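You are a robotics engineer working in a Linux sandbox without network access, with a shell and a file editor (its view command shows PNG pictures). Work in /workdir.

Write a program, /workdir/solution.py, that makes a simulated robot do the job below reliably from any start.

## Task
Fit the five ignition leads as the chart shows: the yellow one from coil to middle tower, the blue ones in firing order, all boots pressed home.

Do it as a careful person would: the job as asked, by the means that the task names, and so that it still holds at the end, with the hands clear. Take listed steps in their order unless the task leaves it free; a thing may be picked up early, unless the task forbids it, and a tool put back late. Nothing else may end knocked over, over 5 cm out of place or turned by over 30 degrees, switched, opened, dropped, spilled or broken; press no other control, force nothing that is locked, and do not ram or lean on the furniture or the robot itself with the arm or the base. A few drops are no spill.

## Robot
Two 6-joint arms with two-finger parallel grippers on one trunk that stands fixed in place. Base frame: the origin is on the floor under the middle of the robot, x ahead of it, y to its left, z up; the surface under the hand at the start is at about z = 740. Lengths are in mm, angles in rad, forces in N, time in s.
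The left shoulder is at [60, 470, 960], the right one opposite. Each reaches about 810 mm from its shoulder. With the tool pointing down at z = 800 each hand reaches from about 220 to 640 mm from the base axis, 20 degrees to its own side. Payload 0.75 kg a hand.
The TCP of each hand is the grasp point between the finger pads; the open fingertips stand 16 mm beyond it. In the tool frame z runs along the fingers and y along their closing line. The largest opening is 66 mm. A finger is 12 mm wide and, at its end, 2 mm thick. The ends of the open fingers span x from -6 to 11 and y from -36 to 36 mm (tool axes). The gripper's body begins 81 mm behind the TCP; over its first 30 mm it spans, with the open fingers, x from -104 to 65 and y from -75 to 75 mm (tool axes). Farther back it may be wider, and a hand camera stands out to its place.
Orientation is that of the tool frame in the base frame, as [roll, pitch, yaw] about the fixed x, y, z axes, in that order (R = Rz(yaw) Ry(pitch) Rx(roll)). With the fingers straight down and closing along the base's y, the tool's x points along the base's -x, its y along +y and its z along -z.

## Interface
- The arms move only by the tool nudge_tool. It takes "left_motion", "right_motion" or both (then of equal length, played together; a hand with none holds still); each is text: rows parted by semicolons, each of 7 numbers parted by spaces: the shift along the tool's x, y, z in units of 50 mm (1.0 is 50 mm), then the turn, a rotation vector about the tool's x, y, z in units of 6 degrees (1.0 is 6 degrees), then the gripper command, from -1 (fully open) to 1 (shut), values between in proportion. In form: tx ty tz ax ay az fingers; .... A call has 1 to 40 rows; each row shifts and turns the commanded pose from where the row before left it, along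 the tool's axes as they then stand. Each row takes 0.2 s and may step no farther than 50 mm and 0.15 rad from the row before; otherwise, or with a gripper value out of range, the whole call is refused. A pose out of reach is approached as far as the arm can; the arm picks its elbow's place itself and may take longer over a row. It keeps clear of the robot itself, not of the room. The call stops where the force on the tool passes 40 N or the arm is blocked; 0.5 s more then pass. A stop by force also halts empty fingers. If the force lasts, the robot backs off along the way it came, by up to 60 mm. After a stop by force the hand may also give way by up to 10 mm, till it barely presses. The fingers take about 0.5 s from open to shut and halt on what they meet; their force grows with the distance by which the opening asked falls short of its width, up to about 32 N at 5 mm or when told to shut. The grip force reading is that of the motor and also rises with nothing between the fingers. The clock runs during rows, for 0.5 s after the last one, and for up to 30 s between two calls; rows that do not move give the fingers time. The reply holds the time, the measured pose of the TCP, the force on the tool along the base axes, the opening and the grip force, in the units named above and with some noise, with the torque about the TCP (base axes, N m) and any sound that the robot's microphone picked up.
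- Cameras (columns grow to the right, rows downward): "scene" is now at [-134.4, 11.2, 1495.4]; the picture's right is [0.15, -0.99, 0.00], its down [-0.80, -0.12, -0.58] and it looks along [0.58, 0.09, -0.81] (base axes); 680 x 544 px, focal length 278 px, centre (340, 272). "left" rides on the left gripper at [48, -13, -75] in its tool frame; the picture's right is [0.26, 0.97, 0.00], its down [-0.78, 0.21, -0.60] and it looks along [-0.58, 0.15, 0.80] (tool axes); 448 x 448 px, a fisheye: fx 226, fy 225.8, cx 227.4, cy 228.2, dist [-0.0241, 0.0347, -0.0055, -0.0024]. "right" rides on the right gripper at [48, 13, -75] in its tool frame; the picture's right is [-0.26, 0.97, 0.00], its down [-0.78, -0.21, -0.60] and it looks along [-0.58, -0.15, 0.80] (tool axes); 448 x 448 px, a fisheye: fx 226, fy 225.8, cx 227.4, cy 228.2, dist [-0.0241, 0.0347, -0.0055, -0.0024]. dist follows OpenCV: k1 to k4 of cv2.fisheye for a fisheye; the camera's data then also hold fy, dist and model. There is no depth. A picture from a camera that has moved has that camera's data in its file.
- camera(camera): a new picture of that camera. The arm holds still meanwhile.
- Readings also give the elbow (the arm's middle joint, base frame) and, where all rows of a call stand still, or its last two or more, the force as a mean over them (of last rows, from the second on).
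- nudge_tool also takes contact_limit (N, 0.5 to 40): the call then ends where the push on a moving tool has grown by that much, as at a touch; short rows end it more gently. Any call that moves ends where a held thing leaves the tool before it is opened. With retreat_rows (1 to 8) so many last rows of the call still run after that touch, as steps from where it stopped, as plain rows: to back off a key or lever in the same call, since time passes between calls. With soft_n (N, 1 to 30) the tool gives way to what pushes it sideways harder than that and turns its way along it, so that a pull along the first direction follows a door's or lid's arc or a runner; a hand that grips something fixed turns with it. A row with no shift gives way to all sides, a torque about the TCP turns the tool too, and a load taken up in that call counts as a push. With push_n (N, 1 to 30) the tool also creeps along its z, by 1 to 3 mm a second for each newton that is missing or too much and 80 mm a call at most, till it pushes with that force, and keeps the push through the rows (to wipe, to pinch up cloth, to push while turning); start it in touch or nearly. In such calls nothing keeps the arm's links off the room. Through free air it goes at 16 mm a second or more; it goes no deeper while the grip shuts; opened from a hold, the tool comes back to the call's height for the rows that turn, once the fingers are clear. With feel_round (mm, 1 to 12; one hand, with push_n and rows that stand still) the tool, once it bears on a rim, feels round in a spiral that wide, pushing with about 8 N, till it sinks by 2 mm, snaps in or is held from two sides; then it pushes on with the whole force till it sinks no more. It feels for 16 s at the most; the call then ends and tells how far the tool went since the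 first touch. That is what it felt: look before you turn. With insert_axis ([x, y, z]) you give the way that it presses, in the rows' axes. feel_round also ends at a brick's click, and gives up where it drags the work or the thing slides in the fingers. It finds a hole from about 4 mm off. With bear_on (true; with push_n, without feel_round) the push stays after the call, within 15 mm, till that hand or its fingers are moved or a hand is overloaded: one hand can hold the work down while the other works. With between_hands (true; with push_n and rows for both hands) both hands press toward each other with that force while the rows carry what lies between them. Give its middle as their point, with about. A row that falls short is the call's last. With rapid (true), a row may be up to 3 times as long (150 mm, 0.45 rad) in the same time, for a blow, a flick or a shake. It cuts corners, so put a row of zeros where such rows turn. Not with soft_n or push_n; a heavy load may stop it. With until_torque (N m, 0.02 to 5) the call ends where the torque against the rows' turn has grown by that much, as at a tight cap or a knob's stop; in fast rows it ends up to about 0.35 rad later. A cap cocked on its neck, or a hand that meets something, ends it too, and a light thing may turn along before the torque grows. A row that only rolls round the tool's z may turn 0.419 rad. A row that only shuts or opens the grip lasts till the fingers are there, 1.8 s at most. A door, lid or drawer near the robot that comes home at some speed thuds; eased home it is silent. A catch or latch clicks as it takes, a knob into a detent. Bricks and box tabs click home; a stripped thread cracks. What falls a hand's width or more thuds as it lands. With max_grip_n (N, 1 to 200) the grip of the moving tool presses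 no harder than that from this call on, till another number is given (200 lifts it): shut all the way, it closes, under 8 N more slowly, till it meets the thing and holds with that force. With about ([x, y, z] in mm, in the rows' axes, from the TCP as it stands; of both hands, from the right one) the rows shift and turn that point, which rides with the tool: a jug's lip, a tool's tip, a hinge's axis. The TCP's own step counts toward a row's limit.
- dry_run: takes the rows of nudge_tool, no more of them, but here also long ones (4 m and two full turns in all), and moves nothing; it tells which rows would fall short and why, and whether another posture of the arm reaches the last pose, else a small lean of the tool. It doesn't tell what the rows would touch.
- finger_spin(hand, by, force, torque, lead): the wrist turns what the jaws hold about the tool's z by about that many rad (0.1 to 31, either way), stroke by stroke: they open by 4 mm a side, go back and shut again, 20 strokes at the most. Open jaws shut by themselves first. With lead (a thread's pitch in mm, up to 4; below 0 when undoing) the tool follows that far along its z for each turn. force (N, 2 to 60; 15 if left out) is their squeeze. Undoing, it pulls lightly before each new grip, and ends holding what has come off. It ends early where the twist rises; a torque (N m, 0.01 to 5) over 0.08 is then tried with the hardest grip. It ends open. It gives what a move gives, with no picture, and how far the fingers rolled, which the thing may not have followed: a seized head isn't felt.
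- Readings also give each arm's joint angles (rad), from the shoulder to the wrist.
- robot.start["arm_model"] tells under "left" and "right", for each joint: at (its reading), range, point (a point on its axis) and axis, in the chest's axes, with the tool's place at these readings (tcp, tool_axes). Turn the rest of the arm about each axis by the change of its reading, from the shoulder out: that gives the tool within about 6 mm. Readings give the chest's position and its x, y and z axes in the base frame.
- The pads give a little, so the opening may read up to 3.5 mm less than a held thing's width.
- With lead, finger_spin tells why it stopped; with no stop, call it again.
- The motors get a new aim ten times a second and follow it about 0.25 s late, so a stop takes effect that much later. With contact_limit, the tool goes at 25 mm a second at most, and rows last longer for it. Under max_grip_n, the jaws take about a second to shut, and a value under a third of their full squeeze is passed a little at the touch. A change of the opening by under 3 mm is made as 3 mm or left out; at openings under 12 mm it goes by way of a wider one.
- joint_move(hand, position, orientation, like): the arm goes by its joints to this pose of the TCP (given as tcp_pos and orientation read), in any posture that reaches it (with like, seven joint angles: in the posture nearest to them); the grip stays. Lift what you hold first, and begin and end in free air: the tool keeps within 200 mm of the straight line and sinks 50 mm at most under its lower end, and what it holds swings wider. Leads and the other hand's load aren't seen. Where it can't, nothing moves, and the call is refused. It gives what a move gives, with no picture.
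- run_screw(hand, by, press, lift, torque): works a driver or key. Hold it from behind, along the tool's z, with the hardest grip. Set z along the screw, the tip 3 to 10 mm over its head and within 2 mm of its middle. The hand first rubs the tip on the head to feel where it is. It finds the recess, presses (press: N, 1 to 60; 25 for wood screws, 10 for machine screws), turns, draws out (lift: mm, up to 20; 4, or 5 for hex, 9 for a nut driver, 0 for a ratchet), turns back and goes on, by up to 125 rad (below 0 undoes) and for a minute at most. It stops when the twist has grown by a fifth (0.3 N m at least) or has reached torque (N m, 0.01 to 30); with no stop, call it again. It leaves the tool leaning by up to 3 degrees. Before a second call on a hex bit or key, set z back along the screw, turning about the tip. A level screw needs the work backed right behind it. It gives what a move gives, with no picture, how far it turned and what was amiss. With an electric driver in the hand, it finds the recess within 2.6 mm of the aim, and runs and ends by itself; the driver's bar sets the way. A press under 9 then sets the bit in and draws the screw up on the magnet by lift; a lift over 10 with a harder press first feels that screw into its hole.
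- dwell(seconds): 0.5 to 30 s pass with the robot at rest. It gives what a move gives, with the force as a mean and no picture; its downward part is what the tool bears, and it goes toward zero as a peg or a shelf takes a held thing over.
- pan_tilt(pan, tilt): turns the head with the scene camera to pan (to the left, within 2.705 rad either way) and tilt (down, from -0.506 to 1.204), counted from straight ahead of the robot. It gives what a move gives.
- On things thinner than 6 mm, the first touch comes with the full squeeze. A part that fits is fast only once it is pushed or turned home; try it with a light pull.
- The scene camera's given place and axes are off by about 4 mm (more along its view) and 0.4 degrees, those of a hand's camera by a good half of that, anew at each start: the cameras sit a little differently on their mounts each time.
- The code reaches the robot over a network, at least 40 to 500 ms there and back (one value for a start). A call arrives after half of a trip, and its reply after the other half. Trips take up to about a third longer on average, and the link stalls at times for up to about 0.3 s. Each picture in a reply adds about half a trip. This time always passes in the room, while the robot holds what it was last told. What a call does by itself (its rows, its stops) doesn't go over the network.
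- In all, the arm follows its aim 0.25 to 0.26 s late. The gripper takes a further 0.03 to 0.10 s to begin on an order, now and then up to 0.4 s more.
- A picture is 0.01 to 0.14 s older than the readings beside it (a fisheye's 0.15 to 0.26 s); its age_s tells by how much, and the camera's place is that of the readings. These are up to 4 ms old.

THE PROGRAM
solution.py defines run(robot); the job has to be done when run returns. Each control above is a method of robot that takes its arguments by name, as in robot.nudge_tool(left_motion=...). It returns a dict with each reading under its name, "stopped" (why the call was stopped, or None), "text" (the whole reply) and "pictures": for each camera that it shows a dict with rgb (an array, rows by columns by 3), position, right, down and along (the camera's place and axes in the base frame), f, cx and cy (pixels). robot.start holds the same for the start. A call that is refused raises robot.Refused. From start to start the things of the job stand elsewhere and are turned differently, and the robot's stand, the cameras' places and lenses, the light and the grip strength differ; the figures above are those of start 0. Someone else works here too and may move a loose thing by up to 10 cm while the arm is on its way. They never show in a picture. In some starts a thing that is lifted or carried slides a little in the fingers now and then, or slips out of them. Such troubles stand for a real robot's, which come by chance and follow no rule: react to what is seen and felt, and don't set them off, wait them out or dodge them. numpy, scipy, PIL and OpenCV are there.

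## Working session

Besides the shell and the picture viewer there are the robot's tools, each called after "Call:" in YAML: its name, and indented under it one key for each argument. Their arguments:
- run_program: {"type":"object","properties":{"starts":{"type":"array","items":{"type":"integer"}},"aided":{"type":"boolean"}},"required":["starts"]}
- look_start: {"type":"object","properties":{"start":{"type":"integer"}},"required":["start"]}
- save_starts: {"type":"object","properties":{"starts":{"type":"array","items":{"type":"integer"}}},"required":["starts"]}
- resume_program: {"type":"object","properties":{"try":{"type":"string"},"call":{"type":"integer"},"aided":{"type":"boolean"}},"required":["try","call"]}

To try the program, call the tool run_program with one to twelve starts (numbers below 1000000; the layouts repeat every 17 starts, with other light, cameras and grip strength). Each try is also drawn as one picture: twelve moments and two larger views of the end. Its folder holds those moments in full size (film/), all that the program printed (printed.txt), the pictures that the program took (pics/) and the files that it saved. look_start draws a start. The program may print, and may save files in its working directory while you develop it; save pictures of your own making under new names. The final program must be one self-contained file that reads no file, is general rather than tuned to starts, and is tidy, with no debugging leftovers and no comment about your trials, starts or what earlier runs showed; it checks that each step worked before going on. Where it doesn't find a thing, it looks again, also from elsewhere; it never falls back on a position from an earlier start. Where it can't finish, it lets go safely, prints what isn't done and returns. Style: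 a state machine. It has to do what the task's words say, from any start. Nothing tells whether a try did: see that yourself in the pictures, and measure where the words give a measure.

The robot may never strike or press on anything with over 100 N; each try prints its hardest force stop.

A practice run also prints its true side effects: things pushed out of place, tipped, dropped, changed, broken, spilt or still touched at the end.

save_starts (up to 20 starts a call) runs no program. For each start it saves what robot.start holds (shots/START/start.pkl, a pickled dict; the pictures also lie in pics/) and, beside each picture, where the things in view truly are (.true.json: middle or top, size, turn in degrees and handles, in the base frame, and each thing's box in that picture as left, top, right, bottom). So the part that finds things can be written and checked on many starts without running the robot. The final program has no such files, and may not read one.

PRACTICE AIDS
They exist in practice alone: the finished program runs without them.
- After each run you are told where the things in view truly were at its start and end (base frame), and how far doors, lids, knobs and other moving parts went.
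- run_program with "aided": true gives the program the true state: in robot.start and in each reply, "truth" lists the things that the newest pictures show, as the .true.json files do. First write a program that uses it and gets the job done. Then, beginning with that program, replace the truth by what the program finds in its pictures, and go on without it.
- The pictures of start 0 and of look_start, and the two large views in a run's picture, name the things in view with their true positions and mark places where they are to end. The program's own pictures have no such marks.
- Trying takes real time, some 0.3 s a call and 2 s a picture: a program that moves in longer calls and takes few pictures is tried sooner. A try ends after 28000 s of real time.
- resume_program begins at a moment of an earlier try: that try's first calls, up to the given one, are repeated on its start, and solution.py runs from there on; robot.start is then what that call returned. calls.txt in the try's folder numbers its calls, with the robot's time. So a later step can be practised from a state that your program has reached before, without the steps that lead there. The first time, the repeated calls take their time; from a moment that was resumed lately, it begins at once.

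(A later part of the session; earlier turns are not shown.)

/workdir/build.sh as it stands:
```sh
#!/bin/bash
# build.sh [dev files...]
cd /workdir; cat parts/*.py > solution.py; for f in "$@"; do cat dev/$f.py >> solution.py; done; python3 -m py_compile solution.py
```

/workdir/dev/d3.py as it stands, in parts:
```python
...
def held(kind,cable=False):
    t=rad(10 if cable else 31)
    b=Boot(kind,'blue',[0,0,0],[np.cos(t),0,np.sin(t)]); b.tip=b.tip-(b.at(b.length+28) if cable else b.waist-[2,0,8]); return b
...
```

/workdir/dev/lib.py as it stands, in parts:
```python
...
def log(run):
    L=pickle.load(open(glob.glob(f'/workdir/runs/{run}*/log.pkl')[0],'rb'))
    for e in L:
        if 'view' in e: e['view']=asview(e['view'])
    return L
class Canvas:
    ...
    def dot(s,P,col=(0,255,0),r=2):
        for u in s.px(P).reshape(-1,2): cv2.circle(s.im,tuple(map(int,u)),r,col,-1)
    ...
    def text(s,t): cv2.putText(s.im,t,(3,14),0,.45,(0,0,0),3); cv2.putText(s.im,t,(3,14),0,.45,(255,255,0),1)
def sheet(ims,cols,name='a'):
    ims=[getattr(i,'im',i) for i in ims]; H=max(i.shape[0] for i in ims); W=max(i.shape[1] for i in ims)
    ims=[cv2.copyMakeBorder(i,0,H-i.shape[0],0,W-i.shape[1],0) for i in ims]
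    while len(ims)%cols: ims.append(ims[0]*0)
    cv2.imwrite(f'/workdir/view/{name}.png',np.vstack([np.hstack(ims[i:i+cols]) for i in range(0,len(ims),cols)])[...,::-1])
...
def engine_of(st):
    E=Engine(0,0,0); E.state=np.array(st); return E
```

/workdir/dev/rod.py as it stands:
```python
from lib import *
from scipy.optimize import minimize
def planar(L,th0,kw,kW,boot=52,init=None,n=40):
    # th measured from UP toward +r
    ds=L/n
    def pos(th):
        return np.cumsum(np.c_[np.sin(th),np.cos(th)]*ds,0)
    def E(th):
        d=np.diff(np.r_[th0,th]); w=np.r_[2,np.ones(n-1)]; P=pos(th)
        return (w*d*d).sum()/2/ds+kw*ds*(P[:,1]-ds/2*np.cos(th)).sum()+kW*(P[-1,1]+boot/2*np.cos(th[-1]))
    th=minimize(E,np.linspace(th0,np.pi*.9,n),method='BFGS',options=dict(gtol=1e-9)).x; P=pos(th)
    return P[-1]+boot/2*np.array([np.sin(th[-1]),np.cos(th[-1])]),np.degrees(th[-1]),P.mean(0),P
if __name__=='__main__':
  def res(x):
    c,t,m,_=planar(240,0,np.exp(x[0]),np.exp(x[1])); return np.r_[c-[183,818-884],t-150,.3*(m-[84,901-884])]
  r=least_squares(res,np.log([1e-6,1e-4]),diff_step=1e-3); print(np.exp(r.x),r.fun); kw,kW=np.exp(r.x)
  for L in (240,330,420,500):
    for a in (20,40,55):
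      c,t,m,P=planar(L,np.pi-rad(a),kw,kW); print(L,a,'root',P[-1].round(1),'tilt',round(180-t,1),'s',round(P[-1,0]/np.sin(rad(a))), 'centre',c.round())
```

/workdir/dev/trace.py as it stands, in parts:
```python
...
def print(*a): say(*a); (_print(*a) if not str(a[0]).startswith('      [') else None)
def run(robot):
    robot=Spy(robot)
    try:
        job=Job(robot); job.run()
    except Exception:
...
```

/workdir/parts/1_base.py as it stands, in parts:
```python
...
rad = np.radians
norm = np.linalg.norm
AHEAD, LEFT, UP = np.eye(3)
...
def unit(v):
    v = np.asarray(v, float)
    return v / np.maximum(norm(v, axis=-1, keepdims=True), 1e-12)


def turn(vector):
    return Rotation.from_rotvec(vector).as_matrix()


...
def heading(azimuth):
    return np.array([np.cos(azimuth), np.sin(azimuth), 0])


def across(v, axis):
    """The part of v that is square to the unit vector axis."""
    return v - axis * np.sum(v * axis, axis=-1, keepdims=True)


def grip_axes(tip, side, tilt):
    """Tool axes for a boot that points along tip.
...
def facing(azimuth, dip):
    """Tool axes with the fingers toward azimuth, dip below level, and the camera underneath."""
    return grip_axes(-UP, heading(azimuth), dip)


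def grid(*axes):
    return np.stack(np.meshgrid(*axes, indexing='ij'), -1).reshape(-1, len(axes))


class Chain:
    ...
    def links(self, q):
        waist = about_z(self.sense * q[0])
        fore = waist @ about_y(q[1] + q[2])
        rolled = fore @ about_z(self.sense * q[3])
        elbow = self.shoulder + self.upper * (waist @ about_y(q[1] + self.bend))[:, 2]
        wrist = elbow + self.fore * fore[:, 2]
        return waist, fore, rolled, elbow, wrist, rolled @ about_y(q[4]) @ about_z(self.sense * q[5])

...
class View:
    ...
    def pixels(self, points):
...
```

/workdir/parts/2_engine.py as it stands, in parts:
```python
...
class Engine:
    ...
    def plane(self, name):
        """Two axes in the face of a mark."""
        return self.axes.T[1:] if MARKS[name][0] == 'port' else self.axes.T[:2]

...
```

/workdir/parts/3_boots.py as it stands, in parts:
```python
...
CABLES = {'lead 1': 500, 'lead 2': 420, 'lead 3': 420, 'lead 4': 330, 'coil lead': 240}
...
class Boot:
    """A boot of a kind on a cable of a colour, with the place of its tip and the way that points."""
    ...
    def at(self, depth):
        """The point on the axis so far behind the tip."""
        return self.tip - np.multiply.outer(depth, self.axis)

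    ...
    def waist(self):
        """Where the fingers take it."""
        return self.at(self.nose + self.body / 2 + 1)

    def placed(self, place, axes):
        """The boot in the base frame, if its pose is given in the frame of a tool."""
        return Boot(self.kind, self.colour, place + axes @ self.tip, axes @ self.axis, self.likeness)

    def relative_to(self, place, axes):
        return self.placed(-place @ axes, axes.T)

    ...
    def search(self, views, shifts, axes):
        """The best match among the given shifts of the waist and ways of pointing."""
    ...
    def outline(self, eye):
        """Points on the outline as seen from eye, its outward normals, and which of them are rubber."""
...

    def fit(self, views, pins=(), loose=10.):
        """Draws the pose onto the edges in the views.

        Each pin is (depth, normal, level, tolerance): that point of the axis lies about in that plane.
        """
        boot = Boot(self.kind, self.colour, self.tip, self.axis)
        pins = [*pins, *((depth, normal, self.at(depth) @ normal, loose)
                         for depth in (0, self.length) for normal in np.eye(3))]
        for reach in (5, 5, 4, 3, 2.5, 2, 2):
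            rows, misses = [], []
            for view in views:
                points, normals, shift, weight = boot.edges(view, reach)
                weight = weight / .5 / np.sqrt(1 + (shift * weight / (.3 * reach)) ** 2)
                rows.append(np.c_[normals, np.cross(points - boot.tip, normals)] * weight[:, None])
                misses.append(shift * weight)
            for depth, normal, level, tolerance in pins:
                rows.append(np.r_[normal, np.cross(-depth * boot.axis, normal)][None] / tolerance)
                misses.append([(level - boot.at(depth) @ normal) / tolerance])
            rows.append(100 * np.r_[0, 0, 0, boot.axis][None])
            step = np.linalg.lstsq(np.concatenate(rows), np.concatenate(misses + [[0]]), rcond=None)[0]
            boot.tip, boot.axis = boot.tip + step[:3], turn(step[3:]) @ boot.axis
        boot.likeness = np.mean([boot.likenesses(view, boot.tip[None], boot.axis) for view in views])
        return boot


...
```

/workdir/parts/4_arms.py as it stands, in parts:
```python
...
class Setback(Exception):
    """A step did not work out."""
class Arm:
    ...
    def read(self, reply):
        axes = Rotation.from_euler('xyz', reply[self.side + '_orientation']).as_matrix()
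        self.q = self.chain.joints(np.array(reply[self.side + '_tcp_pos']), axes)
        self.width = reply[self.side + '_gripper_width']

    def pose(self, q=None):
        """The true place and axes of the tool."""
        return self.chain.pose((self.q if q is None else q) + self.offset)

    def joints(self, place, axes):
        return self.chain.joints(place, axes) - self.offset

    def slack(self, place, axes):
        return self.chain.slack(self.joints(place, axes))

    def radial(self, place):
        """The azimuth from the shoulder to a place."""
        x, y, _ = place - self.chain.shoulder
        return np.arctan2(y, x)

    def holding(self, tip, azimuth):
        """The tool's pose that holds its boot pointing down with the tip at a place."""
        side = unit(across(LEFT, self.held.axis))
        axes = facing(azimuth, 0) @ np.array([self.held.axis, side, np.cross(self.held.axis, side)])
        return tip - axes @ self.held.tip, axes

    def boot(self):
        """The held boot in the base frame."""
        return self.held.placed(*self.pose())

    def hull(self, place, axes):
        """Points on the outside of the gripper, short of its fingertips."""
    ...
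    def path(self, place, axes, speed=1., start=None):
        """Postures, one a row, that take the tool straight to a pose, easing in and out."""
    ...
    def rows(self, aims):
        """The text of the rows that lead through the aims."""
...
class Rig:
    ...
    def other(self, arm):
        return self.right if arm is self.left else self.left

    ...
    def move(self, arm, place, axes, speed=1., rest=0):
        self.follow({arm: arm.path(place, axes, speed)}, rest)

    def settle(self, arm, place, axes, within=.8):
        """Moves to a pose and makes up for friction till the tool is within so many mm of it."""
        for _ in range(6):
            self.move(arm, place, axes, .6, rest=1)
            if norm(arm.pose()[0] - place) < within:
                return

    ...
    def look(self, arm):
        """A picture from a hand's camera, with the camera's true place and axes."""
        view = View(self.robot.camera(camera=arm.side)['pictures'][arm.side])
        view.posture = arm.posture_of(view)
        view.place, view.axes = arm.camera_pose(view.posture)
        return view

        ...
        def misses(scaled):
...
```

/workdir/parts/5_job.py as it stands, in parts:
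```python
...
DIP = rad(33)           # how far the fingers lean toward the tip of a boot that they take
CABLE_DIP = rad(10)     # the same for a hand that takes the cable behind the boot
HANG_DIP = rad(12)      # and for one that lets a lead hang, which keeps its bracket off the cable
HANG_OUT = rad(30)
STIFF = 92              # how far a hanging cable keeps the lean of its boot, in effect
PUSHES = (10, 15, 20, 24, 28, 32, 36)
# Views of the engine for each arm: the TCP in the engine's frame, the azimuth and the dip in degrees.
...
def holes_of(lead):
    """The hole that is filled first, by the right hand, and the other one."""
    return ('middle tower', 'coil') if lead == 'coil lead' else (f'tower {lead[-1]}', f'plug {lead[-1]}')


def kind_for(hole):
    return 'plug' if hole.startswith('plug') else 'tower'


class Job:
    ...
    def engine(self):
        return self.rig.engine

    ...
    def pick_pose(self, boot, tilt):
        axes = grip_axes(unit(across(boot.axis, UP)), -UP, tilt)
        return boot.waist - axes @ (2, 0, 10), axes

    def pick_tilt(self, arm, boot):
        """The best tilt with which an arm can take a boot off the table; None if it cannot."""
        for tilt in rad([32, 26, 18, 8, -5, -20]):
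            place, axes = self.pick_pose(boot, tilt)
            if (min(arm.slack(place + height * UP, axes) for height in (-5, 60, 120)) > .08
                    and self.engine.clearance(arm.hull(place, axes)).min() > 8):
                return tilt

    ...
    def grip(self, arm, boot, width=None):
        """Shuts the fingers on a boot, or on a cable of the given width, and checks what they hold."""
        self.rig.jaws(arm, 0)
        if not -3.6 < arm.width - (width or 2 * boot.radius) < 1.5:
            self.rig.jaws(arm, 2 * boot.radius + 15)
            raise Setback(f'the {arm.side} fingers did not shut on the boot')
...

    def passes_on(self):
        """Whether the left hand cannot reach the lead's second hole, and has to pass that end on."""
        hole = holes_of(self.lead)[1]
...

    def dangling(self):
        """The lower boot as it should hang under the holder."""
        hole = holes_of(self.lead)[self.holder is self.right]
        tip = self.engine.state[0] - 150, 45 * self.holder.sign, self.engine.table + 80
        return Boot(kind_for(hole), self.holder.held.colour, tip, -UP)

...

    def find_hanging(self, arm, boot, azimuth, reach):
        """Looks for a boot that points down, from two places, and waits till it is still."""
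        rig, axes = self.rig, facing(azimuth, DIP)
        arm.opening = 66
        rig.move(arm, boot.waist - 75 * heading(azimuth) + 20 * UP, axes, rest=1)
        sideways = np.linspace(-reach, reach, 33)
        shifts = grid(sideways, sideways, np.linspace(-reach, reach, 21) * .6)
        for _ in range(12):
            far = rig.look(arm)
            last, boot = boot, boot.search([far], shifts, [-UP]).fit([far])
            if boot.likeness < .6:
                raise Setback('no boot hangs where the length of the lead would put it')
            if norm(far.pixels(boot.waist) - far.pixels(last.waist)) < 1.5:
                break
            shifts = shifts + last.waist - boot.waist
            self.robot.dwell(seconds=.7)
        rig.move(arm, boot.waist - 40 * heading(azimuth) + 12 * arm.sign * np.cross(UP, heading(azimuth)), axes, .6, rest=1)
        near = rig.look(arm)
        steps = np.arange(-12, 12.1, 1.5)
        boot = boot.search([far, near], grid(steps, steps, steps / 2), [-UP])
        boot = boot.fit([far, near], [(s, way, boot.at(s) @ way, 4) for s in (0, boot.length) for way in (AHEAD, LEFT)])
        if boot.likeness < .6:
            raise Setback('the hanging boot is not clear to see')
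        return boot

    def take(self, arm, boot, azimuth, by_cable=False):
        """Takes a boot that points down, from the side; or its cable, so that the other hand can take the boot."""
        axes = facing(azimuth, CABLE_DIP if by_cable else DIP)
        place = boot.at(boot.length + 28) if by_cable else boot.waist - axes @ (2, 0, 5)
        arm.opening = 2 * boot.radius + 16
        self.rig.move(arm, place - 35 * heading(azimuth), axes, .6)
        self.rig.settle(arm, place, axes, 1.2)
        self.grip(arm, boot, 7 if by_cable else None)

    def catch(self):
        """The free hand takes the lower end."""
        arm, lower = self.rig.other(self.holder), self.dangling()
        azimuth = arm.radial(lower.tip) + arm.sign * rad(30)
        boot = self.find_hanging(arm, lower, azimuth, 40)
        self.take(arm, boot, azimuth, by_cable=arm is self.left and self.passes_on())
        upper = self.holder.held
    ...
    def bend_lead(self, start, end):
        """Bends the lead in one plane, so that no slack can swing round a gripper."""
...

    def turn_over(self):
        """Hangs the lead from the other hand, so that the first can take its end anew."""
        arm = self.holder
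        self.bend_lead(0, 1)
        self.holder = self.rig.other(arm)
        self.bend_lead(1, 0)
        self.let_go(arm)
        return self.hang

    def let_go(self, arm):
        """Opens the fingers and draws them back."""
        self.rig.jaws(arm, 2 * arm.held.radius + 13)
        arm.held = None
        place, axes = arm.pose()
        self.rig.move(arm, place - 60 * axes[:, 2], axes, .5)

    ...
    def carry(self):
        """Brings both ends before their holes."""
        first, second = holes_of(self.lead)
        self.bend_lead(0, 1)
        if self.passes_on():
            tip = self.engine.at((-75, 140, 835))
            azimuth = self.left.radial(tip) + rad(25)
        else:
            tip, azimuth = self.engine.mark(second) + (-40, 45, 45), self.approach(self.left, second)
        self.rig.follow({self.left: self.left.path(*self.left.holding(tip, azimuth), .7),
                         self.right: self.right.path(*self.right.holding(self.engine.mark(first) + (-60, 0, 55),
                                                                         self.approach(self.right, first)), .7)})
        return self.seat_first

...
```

```bash
cd /workdir
python3 - <<'E'
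p='parts/5_job.py'; s=open(p).read()
a=s.index('    def dangling(self):'); b=s.index('    def find_hanging(')
s=s[:a]+'''    def dangle(self):
        """The holder's pose for letting the lead arch toward the other hand, and how the lower boot then hangs."""
        arm, length = self.holder, CABLES[self.lead]
        way, kind = -arm.sign * LEFT, kind_for(holes_of(self.lead)[arm is self.right])
        reach, lost = ARCHES[kind]
        root = np.array([self.engine.state[0] - 150, 0, self.engine.table + 140]) + reach / 2 * way
        lower = Boot(kind, arm.held.colour, root, .4 * np.exp((240 - length) / 90) * way - UP)
        lower.tip = lower.at(-lower.length)
        root = root - reach * way + (length - lost) * UP
        lean = turn(LEAN * np.cross(UP, way))
        place, axes = arm.holding(-arm.held.length * UP, arm.outward(root))
        return root + lean @ place, lean @ axes, lower

    def hang(self):
        """Lifts the lead by one end till it hangs free."""
        rig, arm = self.rig, self.holder
        place, axes, lower = self.dangle()
        if arm.boot().axis @ (lower.tip - place) > 0 > arm.boot().axis[2] - .5:
            # The cable leads the wrong way: it swings round underneath, where it cannot catch on the gripper.
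            side = heading(arm.outward(place))
            rig.move(arm, place + 20 * UP, grip_axes(UP, side, rad(12)), .7)
            rig.move(arm, place + 90 * UP, grip_axes(arm.sign * np.cross(UP, side), side, DIP), .5)
        else:
            rig.move(arm, place - min(150, place[2] - 940) * UP, axes, .7)
        rig.move(arm, place, axes, .3)
        return self.catch

'''+s[b:]
a=s.index('    def find_hanging('); b=s.index('    def let_go(')
s=s[:a]+'''    def find_hanging(self, arm, boot, azimuth, reach):
        """Looks for a boot that hangs in the air, from two places, and waits till it is still."""
        rig, axes, plumb = self.rig, facing(azimuth, DIP), boot.axis
        arm.opening = 66
        rig.move(arm, boot.waist - 80 * heading(azimuth) + 25 * UP, axes, rest=1)
        sideways = np.linspace(-reach, reach, 37)
        shifts = grid(sideways, sideways, np.linspace(-reach, reach, 25) * .7)
        for _ in range(12):
            far = rig.look(arm)
            last, boot = boot, boot.search([far], shifts, [plumb]).fit([far])
            if boot.likeness < .6:
                raise Setback('no boot hangs where the length of the lead would put it')
            if norm(far.pixels(boot.waist) - far.pixels(last.waist)) < 1.5:
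                break
            shifts = shifts + last.waist - boot.waist
            self.robot.dwell(seconds=.7)
        rig.move(arm, boot.waist - 45 * heading(azimuth) + 20 * arm.sign * np.cross(UP, heading(azimuth)), axes, .6, rest=1)
        near = rig.look(arm)
        steps = np.arange(-18, 18.1, 1.5)
        boot = boot.search([far, near], grid(steps, steps, steps / 2), [plumb]).fit([far, near], steady=rad(1.5))
        if boot.likeness < .6:
            raise Setback('the hanging boot is not clear to see')
        return boot

    def take(self, arm, boot, azimuth, by_cable=False):
        """Takes a hanging boot from the side; or its cable, so that the other hand can take the boot."""
        axes = grip_axes(boot.axis, heading(azimuth), CABLE_DIP if by_cable else DIP)
        place = boot.at(boot.length + 28) if by_cable else boot.waist - axes @ (2, 0, 5)
        arm.opening = 2 * boot.radius + 16
        self.rig.move(arm, place - 35 * heading(azimuth), axes, .6)
        self.rig.settle(arm, place, axes, 1.2)
        self.grip(arm, boot, 7 if by_cable else None)

    def catch(self):
        """The free hand takes the lower end."""
        arm, lower = self.rig.other(self.holder), self.dangle()[2]
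        azimuth = arm.outward(lower.tip)
        boot = self.find_hanging(arm, lower, azimuth, 45)
        self.take(arm, boot, azimuth, by_cable=arm is self.left and self.passes_on())
        if self.holder.held.axis[2] < np.sin(rad(22)) or self.holder is self.left and self.passes_on():
            return self.turn_over
        return self.carry

    def turn_over(self):
        """Hangs the lead from the other hand, so that the first can take its end anew."""
        arm = self.holder
        self.holder = self.rig.other(arm)
        place, axes, lower = self.dangle()
        self.rig.follow({self.holder: self.holder.path(place, axes, .6),
                         arm: arm.path(*arm.holding(lower.tip, arm.outward(lower.tip), lower.axis), .6)})
        self.let_go(arm)
        return self.catch

'''+s[b:]
s=s.replace("        self.bend_lead(0, 1)\n","")
s=s.replace('''        lean = turn(LEAN * np.cross(UP, way))
        place, axes = arm.holding(-arm.held.length * UP, arm.outward(root))
        return root + lean @ place, lean @ axes, lower
''','''        axis = -np.sin(LEAN) * way - np.cos(LEAN) * UP
        return *arm.holding(root + arm.held.length * axis, arm.outward(root), axis), lower
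''')
a=s.index('HANG_DIP ='); b=s.index('PUSHES =')
s=s[:a]+'''LEAN = rad(35)          # how far the upper boot of a hanging lead leans toward the other hand
# For each kind of lower boot: how far to the side it then hangs, and how much of the cable the arch takes up.
ARCHES = {'tower': (167, 125), 'plug': (145, 105)}
'''+s[b:]
s=s.replace("azimuth = self.left.radial(tip) + rad(25)","azimuth = self.left.outward(tip)").replace("left.radial(tip) + rad(25)","left.outward(tip)")
open(p,'w').write(s)

p='parts/4_arms.py'; s=open(p).read()
a=s.index('    def holding(self'); b=s.index('    def boot(self)')
s=s[:a]+'''    def outward(self, place):
        """An azimuth for the fingers at a place that keeps the wrist well bent."""
        return self.radial(place) + self.sign * rad(28)

    def holding(self, tip, azimuth, axis=-UP):
        """The tool's pose that holds its boot with the tip at a place, pointing down or along an axis."""
        side = unit(across(LEFT, self.held.axis))
        axes = grip_axes(axis, heading(azimuth), 0) @ np.array([self.held.axis, side, np.cross(self.held.axis, side)])
        return tip - axes @ self.held.tip, axes

'''+s[b:]
open(p,'w').write(s)

p='parts/3_boots.py'; s=open(p).read()
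s=s.replace('''    def fit(self, views, pins=(), loose=10.):
        """Draws the pose onto the edges in the views.

        Each pin is (depth, normal, level, tolerance): that point of the axis lies about in that plane.
''','''    def fit(self, views, pins=(), loose=10., steady=1.):
        """Draws the pose onto the edges in the views; it is taken to be within loose (mm) and steady (rad).

        Each pin is (depth, normal, level, tolerance): that point of the axis lies about in that plane.
''')
s=s.replace('''            rows.append(100 * np.r_[0, 0, 0, boot.axis][None])
            step = np.linalg.lstsq(np.concatenate(rows), np.concatenate(misses + [[0]]), rcond=None)[0]
''','''            rows.append(np.eye(6)[3:] / steady)
            misses.append(np.cross(boot.axis, self.axis) / steady)
            step = np.linalg.lstsq(np.concatenate(rows), np.concatenate(misses), rcond=None)[0]
''')
s=s.replace("boot.tip, boot.axis = boot.tip + step[:3], turn(step[3:]) @ boot.axis","boot.tip, boot.axis = boot.tip + step[:3], turn(step[3:]) @ boot.axis")
open(p,'w').write(s)
E
cat > dev/d4.py <<'E'
import p2,lib
from p2 import *
class FakeRig(Rig):
    def __init__(s): s.left,s.right=s.arms=L,R; s.rec=[]
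    def follow(s,paths,rest=0):
        for a,p in paths.items(): s.rec+=[(a,q) for q in p]; a.q=p[-1]
class J(Job):
    def __init__(s): s.rig=FakeRig(); s.left,s.right=L,R
j=J(); j.rig.engine=engine_of([int(sys.argv[1]),-131,0,0])
for lead in ('lead 1','coil lead'):
 j.todo=[lead]
 for H in (R,):
  for pos in ((300,-350),(350,-50),(300,150)):
   for az in range(-135,181,45):
    b=Boot('tower','blue',[*pos,748],heading(rad(az))); t=j.pick_tilt(H,b)
    if t is None: continue
    p,a=j.pick_pose(b,t); H.held=b.relative_to(p,a); H.q=H.joints(p+70*UP,a); j.holder=H; j.rig.rec=[]
    j.hang(); Q=[q for _,q in j.rig.rec]
    C=np.array([-H.held.placed(*H.pose(q)).axis for q in Q]); W=np.array([H.chain.links(q)[4] for q in Q])
    print(lead,pos,az,round(np.degrees(t)),len(Q),'slack %.2f'%min(H.chain.slack(q) for q in Q),'wrist z %.0f'%W[:,2].min(),'hull z %.0f'%min(H.hull(*H.pose(q))[:,2].min() for q in Q),' '.join('%d/%d'%(np.degrees(np.arctan2(c[1],c[0])),np.degrees(np.arcsin(c[2]))) for c in C[np.linspace(0,len(C)-1,9).astype(int)]))
E
cd dev; python3 d4.py 525
```

```text
lead 1 (300, -350) -135 32 60 slack 0.05 wrist z 998 hull z 850 45/0 57/12 69/29 85/51 90/53 90/51 89/51 89/52 90/55
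lead 1 (300, -350) -90 32 61 slack 0.05 wrist z 998 hull z 850 90/0 89/9 87/27 88/47 90/53 90/51 89/51 89/52 90/54
lead 1 (300, -350) -45 32 67 slack 0.05 wrist z 997 hull z 849 134/0 121/3 106/16 96/36 90/54 90/51 89/51 89/52 90/55
lead 1 (300, -350) 0 32 108 slack 0.05 wrist z 997 hull z 848 -179/0 -161/-34 -155/-64 150/-60 122/-31 112/0 111/18 105/38 90/54
lead 1 (300, -350) 45 32 175 slack 0.05 wrist z 996 hull z 847 -134/0 -73/14 -5/68 140/31 167/-45 147/-58 113/-6 110/26 90/55
lead 1 (300, -350) 90 32 164 slack 0.05 wrist z 996 hull z 848 -89/0 -30/30 66/56 142/5 -178/-61 135/-50 112/0 109/27 90/54
lead 1 (300, -350) 135 32 151 slack 0.05 wrist z 997 hull z 849 -44/0 14/30 100/31 150/-21 -162/-70 126/-38 112/1 108/30 90/55
lead 1 (300, -350) 180 32 63 slack 0.05 wrist z 998 hull z 850 0/0 18/13 43/32 73/49 90/54 90/51 89/51 89/52 90/55
lead 1 (350, -50) -135 8 47 slack 0.30 wrist z 1028 hull z 864 44/0 44/9 50/25 65/42 88/54 90/54 89/54 89/54 90/54
lead 1 (350, -50) -90 8 50 slack 0.34 wrist z 1028 hull z 863 89/0 80/1 74/12 76/30 85/50 90/54 90/54 89/54 90/54
lead 1 (350, -50) -45 32 67 slack 0.05 wrist z 997 hull z 849 134/0 116/2 101/15 92/35 90/54 90/51 89/51 89/52 90/55
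lead 1 (350, -50) 0 32 104 slack 0.05 wrist z 998 hull z 850 -179/0 -164/-31 -156/-69 143/-56 120/-26 112/0 111/19 105/39 90/54
lead 1 (350, -50) 45 18 105 slack 0.24 wrist z 1021 hull z 862 -135/0 -136/-34 -150/-81 119/-64 105/-30 98/0 102/17 100/37 89/54
lead 1 (350, -50) 90 32 165 slack 0.05 wrist z 996 hull z 848 -89/0 -37/29 77/69 146/9 -179/-62 135/-50 112/0 109/27 90/54
lead 1 (350, -50) 135 8 150 slack 0.37 wrist z 1027 hull z 863 -44/0 16/29 95/20 126/-36 65/-84 94/-35 89/1 97/28 89/54
lead 1 (350, -50) 180 -5 53 slack 0.51 wrist z 1029 hull z 865 0/0 10/17 29/37 54/49 88/55 89/54 89/54 89/54 90/54
lead 1 (300, 150) 45 32 107 slack 0.05 wrist z 998 hull z 850 -135/0 -140/-26 -153/-65 150/-60 121/-28 112/0 111/18 105/38 90/55
lead 1 (300, 150) 90 32 166 slack 0.05 wrist z 996 hull z 848 -89/0 -43/31 85/75 147/11 175/-60 135/-50 112/-1 109/27 90/55
coil lead (300, -350) -135 32 35 slack 0.76 wrist z 996 hull z 848 45/0 50/5 56/12 62/22 71/35 81/47 90/55 90/54 90/55
coil lead (300, -350) -90 32 37 slack 0.85 wrist z 996 hull z 848 89/0 88/2 86/9 85/18 84/31 86/43 89/54 90/54 90/54
coil lead (300, -350) -45 32 42 slack 0.66 wrist z 996 hull z 847 134/0 125/0 114/4 105/13 98/25 93/38 90/52 90/54 90/55
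coil lead (300, -350) 0 32 101 slack 0.24 wrist z 962 hull z 847 -179/0 -158/-36 -163/-70 137/-52 118/-21 111/1 110/21 103/39 90/54
coil lead (300, -350) 45 32 171 slack 0.13 wrist z 962 hull z 847 -134/0 -63/14 19/44 109/15 163/-52 140/-54 112/-3 109/25 90/54
coil lead (300, -350) 90 32 159 slack 0.59 wrist z 962 hull z 847 -89/0 -25/21 59/30 123/-12 -164/-68 131/-45 111/0 108/28 90/54
coil lead (300, -350) 135 32 146 slack 0.68 wrist z 962 hull z 848 -44/0 19/18 87/5 139/-38 -176/-69 123/-33 111/2 107/30 89/55
coil lead (300, -350) 180 32 38 slack 0.77 wrist z 996 hull z 848 0/0 9/6 23/17 34/26 51/37 71/48 88/54 90/54 90/55
coil lead (350, -50) -135 8 38 slack 0.29 wrist z 999 hull z 862 44/0 41/4 41/15 46/25 59/37 75/47 87/53 89/54 89/55
coil lead (350, -50) -90 8 45 slack 0.33 wrist z 999 hull z 861 89/0 80/-2 71/2 69/11 72/25 79/36 87/51 89/54 90/55
coil lead (350, -50) -45 32 44 slack 0.32 wrist z 995 hull z 847 134/0 123/-1 112/1 102/10 96/21 92/35 90/52 90/54 90/55
coil lead (350, -50) 0 32 104 slack 0.65 wrist z 962 hull z 843 -179/0 -170/-36 -157/-69 143/-56 120/-26 111/0 110/19 103/39 90/54
coil lead (350, -50) 45 18 114 slack 0.24 wrist z 960 hull z 859 -135/0 -145/-19 -137/-62 141/-79 109/-43 99/-6 100/12 100/34 89/55
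coil lead (350, -50) 90 32 160 slack 0.35 wrist z 962 hull z 847 -89/0 -34/30 65/50 125/-4 -171/-67 131/-45 111/0 108/28 90/54
coil lead (350, -50) 135 8 145 slack 0.55 wrist z 959 hull z 857 -44/0 18/27 81/4 108/-53 89/-77 93/-29 90/4 97/30 90/55
coil lead (350, -50) 180 -5 41 slack 0.51 wrist z 963 hull z 857 0/0 4/13 12/27 26/39 46/48 68/52 87/54 89/54 89/55
coil lead (300, 150) 45 32 109 slack 0.39 wrist z 962 hull z 847 -135/0 -151/-24 -152/-64 154/-62 122/-31 111/0 110/17 104/37 90/54
coil lead (300, 150) 90 32 161 slack 0.39 wrist z 962 hull z 847 -89/0 -42/38 83/61 129/-4 -171/-67 131/-45 111/0 108/28 90/54
```

```bash
cd /workdir && python3 - <<'E'
p='parts/5_job.py'; s=open(p).read()
a=s.index('    def hang(self):'); b=s.index('    def find_hanging(')
s=s[:a]+'''    def hang(self):
        """Lifts the lead by one end till it hangs free.

        The boot stays level till its cable leads the right way, so that this passes under the gripper.
        """
        rig, arm = self.rig, self.holder
        place, axes, _ = self.dangle()
        way_up = np.array([place[0] - 50, 170 * arm.sign, max(place[2] - 200, 940)])
        rig.move(arm, way_up, grip_axes(arm.sign * LEFT, AHEAD - 2 * UP, rad(15)), .7)
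        rig.move(arm, place, axes, .3)
        return self.catch

'''+s[b:]
open(p,'w').write(s)
E
cd dev; sed -i 's/for az in range(-135,181,45)/for az in (-135,-90,0,45,90,135)/' d4.py; cat >> d4.py <<'E'
for lead in CABLES:
  j.todo=[lead]; p,a,l=j.dangle(); print(lead,np.degrees(R.joints(p,a)).round(),p.round(),l.waist.round())
print(np.degrees([R.chain.low,R.chain.high]).round())
E
python3 d4.py 525
```

```text
lead 1 (300, -350) -135 32 62 slack 0.05 wrist z 998 hull z 850 45/0 67/7 93/14 96/16 93/22 91/30 89/38 89/47 90/55
lead 1 (300, -350) -90 32 61 slack 0.05 wrist z 999 hull z 851 90/0 95/5 97/14 96/17 93/23 91/30 89/39 89/47 90/55
lead 1 (300, -350) 0 32 71 slack 0.05 wrist z 997 hull z 848 179/0 157/-9 125/0 98/14 95/19 92/26 90/36 89/46 90/55
lead 1 (300, -350) 45 32 108 slack 0.05 wrist z 995 hull z 847 -134/0 -91/-2 -46/12 4/33 64/35 97/15 92/26 89/40 90/55
lead 1 (300, -350) 90 32 96 slack 0.05 wrist z 996 hull z 848 -89/0 -53/7 -11/21 36/31 86/22 95/18 91/29 89/43 90/55
lead 1 (300, -350) 135 32 84 slack 0.05 wrist z 996 hull z 848 -44/0 -11/10 25/21 69/23 97/15 94/22 90/32 89/44 90/55
lead 1 (350, -50) -135 8 67 slack 0.30 wrist z 1029 hull z 865 45/0 67/-2 86/-6 84/0 81/10 81/21 81/32 84/44 90/54
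lead 1 (350, -50) -90 8 67 slack 0.34 wrist z 1029 hull z 865 90/0 89/-6 86/-6 84/0 81/10 81/21 81/32 84/44 90/54
lead 1 (350, -50) 0 32 70 slack 0.05 wrist z 997 hull z 849 179/0 153/0 122/5 98/14 95/19 92/27 90/36 89/46 90/55
lead 1 (350, -50) 45 18 85 slack 0.24 wrist z 1019 hull z 859 -135/0 -168/2 150/0 113/-1 90/4 87/14 85/28 86/41 89/54
lead 1 (350, -50) 90 32 96 slack 0.05 wrist z 996 hull z 848 -89/0 -55/9 -15/28 37/39 87/24 95/18 91/29 89/43 90/55
lead 1 (350, -50) 135 8 88 slack 0.55 wrist z 1027 hull z 863 -44/0 -9/8 32/11 72/1 85/-2 81/10 81/25 83/41 89/54
lead 1 (300, 150) 45 32 82 slack 0.05 wrist z 997 hull z 849 -135/0 -169/5 154/7 119/10 97/15 93/22 90/32 89/44 90/55
lead 1 (300, 150) 90 32 96 slack 0.05 wrist z 996 hull z 848 -89/0 -57/14 -17/35 39/44 88/24 95/18 91/29 89/43 90/55
coil lead (300, -350) -135 32 64 slack 0.76 wrist z 997 hull z 849 45/0 65/7 92/14 95/17 92/22 89/29 88/38 88/47 90/55
coil lead (300, -350) -90 32 58 slack 0.88 wrist z 998 hull z 850 90/0 96/9 97/15 93/19 91/25 89/31 88/39 88/47 90/54
coil lead (300, -350) 0 32 73 slack 0.24 wrist z 996 hull z 847 179/0 152/-4 122/3 97/15 93/19 90/27 88/35 88/46 90/54
coil lead (300, -350) 45 32 109 slack 0.13 wrist z 995 hull z 847 -134/0 -90/1 -41/16 8/32 71/29 96/16 90/27 88/40 90/54
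coil lead (300, -350) 90 32 97 slack 0.59 wrist z 996 hull z 847 -89/0 -49/9 -5/23 44/29 92/18 93/19 89/29 88/42 90/54
coil lead (300, -350) 135 32 86 slack 0.91 wrist z 996 hull z 848 -44/0 -11/11 29/21 69/22 97/15 92/22 89/31 88/43 89/55
coil lead (350, -50) -135 8 82 slack 0.30 wrist z 1027 hull z 863 45/0 70/-2 85/-5 81/1 78/10 79/20 81/32 85/43 89/55
coil lead (350, -50) -90 8 80 slack 0.34 wrist z 1027 hull z 863 89/0 86/-6 85/-5 80/1 78/11 79/21 81/33 85/45 90/55
coil lead (350, -50) 0 32 72 slack 0.65 wrist z 996 hull z 848 179/0 153/1 122/7 97/15 93/19 90/27 88/35 88/46 90/54
coil lead (350, -50) 45 18 96 slack 0.24 wrist z 1018 hull z 858 -135/0 -171/2 145/0 103/0 88/5 84/15 83/28 85/42 89/55
coil lead (350, -50) 90 32 98 slack 0.35 wrist z 996 hull z 847 -89/0 -52/12 -11/31 42/38 90/21 94/19 89/28 88/41 90/54
coil lead (350, -50) 135 8 103 slack 0.55 wrist z 1026 hull z 862 -44/0 -2/10 47/9 86/-6 81/1 78/12 80/26 84/41 90/55
coil lead (300, 150) 45 32 84 slack 0.39 wrist z 996 hull z 848 -135/0 -168/6 154/9 116/12 96/15 92/22 88/32 88/43 90/54
coil lead (300, 150) 90 32 98 slack 0.40 wrist z 996 hull z 848 -89/0 -55/16 -14/38 44/42 90/21 94/19 89/28 88/41 90/54
lead 1 [ 70.  27.  26. -52. 101.   9.] [ 368.  -84. 1263.] [375.  73. 857.]
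lead 2 [ 70.  15.  62. -51.  86.  28.] [ 368.  -84. 1183.] [375.  74. 857.]
lead 3 [ 70.  15.  62. -51.  86.  28.] [ 368.  -84. 1183.] [375.  74. 857.]
lead 4 [ 70.  13.  81. -53.  75.  42.] [ 368.  -84. 1093.] [375.  76. 857.]
coil lead [ 69.  17.  98. -60.  64.  61.] [368. -95. 983.] [375.  92. 859.]
[[-175. -104.    2. -175. -105. -175.]
 [ 175.   70.  178.  175.  126.  175.]]
```

```bash
cd /workdir && python3 - <<'E'
p='parts/5_job.py'; s=open(p).read()
s=s.replace("root = np.array([self.engine.state[0] - 150, 0, self.engine.table + 140]) + reach / 2 * way","root = np.array([min(self.engine.state[0] - 150, 380), 0, self.engine.table + 140]) + (180 - .45 * length) * way")
s=s.replace("way_up = np.array([place[0] - 50, 170 * arm.sign, max(place[2] - 200, 940)])","way_up = np.array([place[0] - 50, place[1] + 60 * arm.sign, max(place[2] - 200, 940)])")
open(p,'w').write(s)
E
./build.sh hooks trace; cd dev;  python3 d4.py 569 | awk '{print $1,$2,$9,$10}' | sort | uniq -c | sort -k5 | head -8; python3 d4.py 569 | tail -7
```

```text
      1 [ 175.  
      1 [[-175. -104.  
      1 coil lead 62.] [
      1 lead 1 23.] [
      1 lead 2 35.] [
      1 lead 3 35.] [
      1 lead 4 46.] [
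      1 coil lead 0.13 wrist
lead 1 [ 64.  -0.  69. -56.  90.  23.] [ 373. -200. 1263.] [380. -44. 857.]
lead 2 [ 66.   1.  82. -55.  82.  35.] [ 373. -165. 1183.] [380.  -8. 857.]
lead 3 [ 66.   1.  82. -55.  82.  35.] [ 373. -165. 1183.] [380.  -8. 857.]
lead 4 [ 68.   8.  90. -56.  73.  46.] [ 373. -124. 1093.] [380.  35. 857.]
coil lead [ 68.  16. 100. -61.  63.  62.] [ 373. -106.  983.] [380.  81. 859.]
[[-175. -104.    2. -175. -105. -175.]
 [ 175.   70.  178.  175.  126.  175.]]
```

Call:
run_program:
  starts: [0]
  aided: true

```text
start 0: the program ran to its end; ended at 90 s after 41 calls; force stops 0; side effects: none; picture: runs/019_start0/film.png
truly, at the start (base frame, mm): blue plug lead middle [287.0, -14.0, 744.0]; plug boot middle [293.0, 267.0, 749.0], turned 179.0 degrees; tower boot middle [282.0, -288.0, 748.0], turned 179.0 degrees; blue plug lead middle [318.0, 146.0, 744.0]; plug boot middle [335.0, 387.0, 749.0], turned 176.0 degrees; tower boot middle [301.0, -87.0, 748.0], turned 176.0 degrees; blue plug lead middle [407.0, -122.0, 744.0]; plug boot middle [356.0, 113.0, 749.0], turned -174.0 degrees; tower boot middle [468.0, -348.0, 748.0], turned -166.0 degrees; blue plug lead middle [377.0, 132.0, 748.0]; plug boot middle [380.0, 327.0, 749.0], turned -178.0 degrees; tower boot middle [345.0, -53.0, 749.0], turned -7.0 degrees; yellow coil lead middle [357.0, -244.0, 745.0]; tower boot middle [365.0, -100.0, 748.0], turned 178.0 degrees; tower boot middle [343.0, -387.0, 748.0], turned 173.0 degrees
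truly, at the end (base frame, mm): blue plug lead middle [287.0, -7.0, 744.0]; plug boot middle [294.0, 274.0, 749.0], turned 178.0 degrees; tower boot middle [282.0, -281.0, 748.0], turned 179.0 degrees; blue plug lead middle [318.0, 146.0, 744.0]; plug boot middle [335.0, 387.0, 749.0], turned 176.0 degrees; tower boot middle [301.0, -87.0, 748.0], turned 176.0 degrees; blue plug lead middle [407.0, -122.0, 744.0]; plug boot middle [356.0, 113.0, 749.0], turned -174.0 degrees; tower boot middle [468.0, -348.0, 748.0], turned -166.0 degrees; blue plug lead middle [377.0, 132.0, 748.0]; plug boot middle [380.0, 327.0, 749.0], turned -178.0 degrees; tower boot middle [345.0, -53.0, 749.0], turned -7.0 degrees; yellow coil lead middle [357.0, -244.0, 745.0]; tower boot middle [365.0, -100.0, 748.0], turned 178.0 degrees; tower boot middle [343.0, -387.0, 748.0], turned 173.0 degrees
pick: stopped in row 8 (left hand): the held thing left the tool; the commanded pose is now the measured one
```

```bash
cd /workdir && cat runs/019_start0/trace.txt | cut -c1-200; cat > dev/s2.py <<'E'
from lib import *
L=log(sys.argv[1]); tags=sys.argv[2].split(','); S=[e for e in L if e['tag'] in tags]
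a,b=(int(sys.argv[3]),int(sys.argv[4])) if len(sys.argv)>4 else (0,12)
ims=[]
for e in S[a:b]:
    B=Boot(e['kind'],e['colour'],e['tip'],e['axis']); c=Canvas(e['view'],2,B.waist,(80,80),1.5)
    c.dot(B.outline(e['view'].place)[0],r=1); c.text('%s %.2f'%(e['tag'],e['likeness'])); ims.append(c)
sheet(ims,4)
E
cd dev; python3 s2.py 019 lying
```

```text
== survey ['lead 1'] call 0 t 0
== choose ['lead 1'] call 24 t 63.8
   chose left plug [293.   258.   748.82] 32
== pick ['lead 1'] call 26 t 64.8
   lying [293.52 256.53 749.76] 0.96 crowd 0.0
   lying [293.72 256.12 750.14] 0.97 crowd 0.0
      nudge miss [-0.72 -0.18 -0.1 ] F 0 [-0.6, -0.2, 6.1] 
      nudge miss [-0.52  0.11 -0.  ] F 0 [0.4, -1.0, 5.1] 
      nudge miss [-0.53  0.31  0.5 ] F 0 [-0.3, -1.3, 5.6] 
      nudge miss [-1.44  1.31 -0.3 ] F 0 [-1.7, 1.7, 5.4] 
      nudge miss [ 0.84 -1.91  0.4 ] F 0 [-7.7, 8.6, 5.6] 
      nudge miss [ 1.04 -1.92  2.3 ] F 0 [3.6, -8.3, 8.3] 
   grip left 17.1 [5.11 0.2  8.63] 30.0
      [40] ['stopped in row 8 (left hand): the held thing left the tool; the commanded pose is now the measured one']
pick: stopped in row 8 (left hand): the held thing left the tool; the commanded pose is now the measured one
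```

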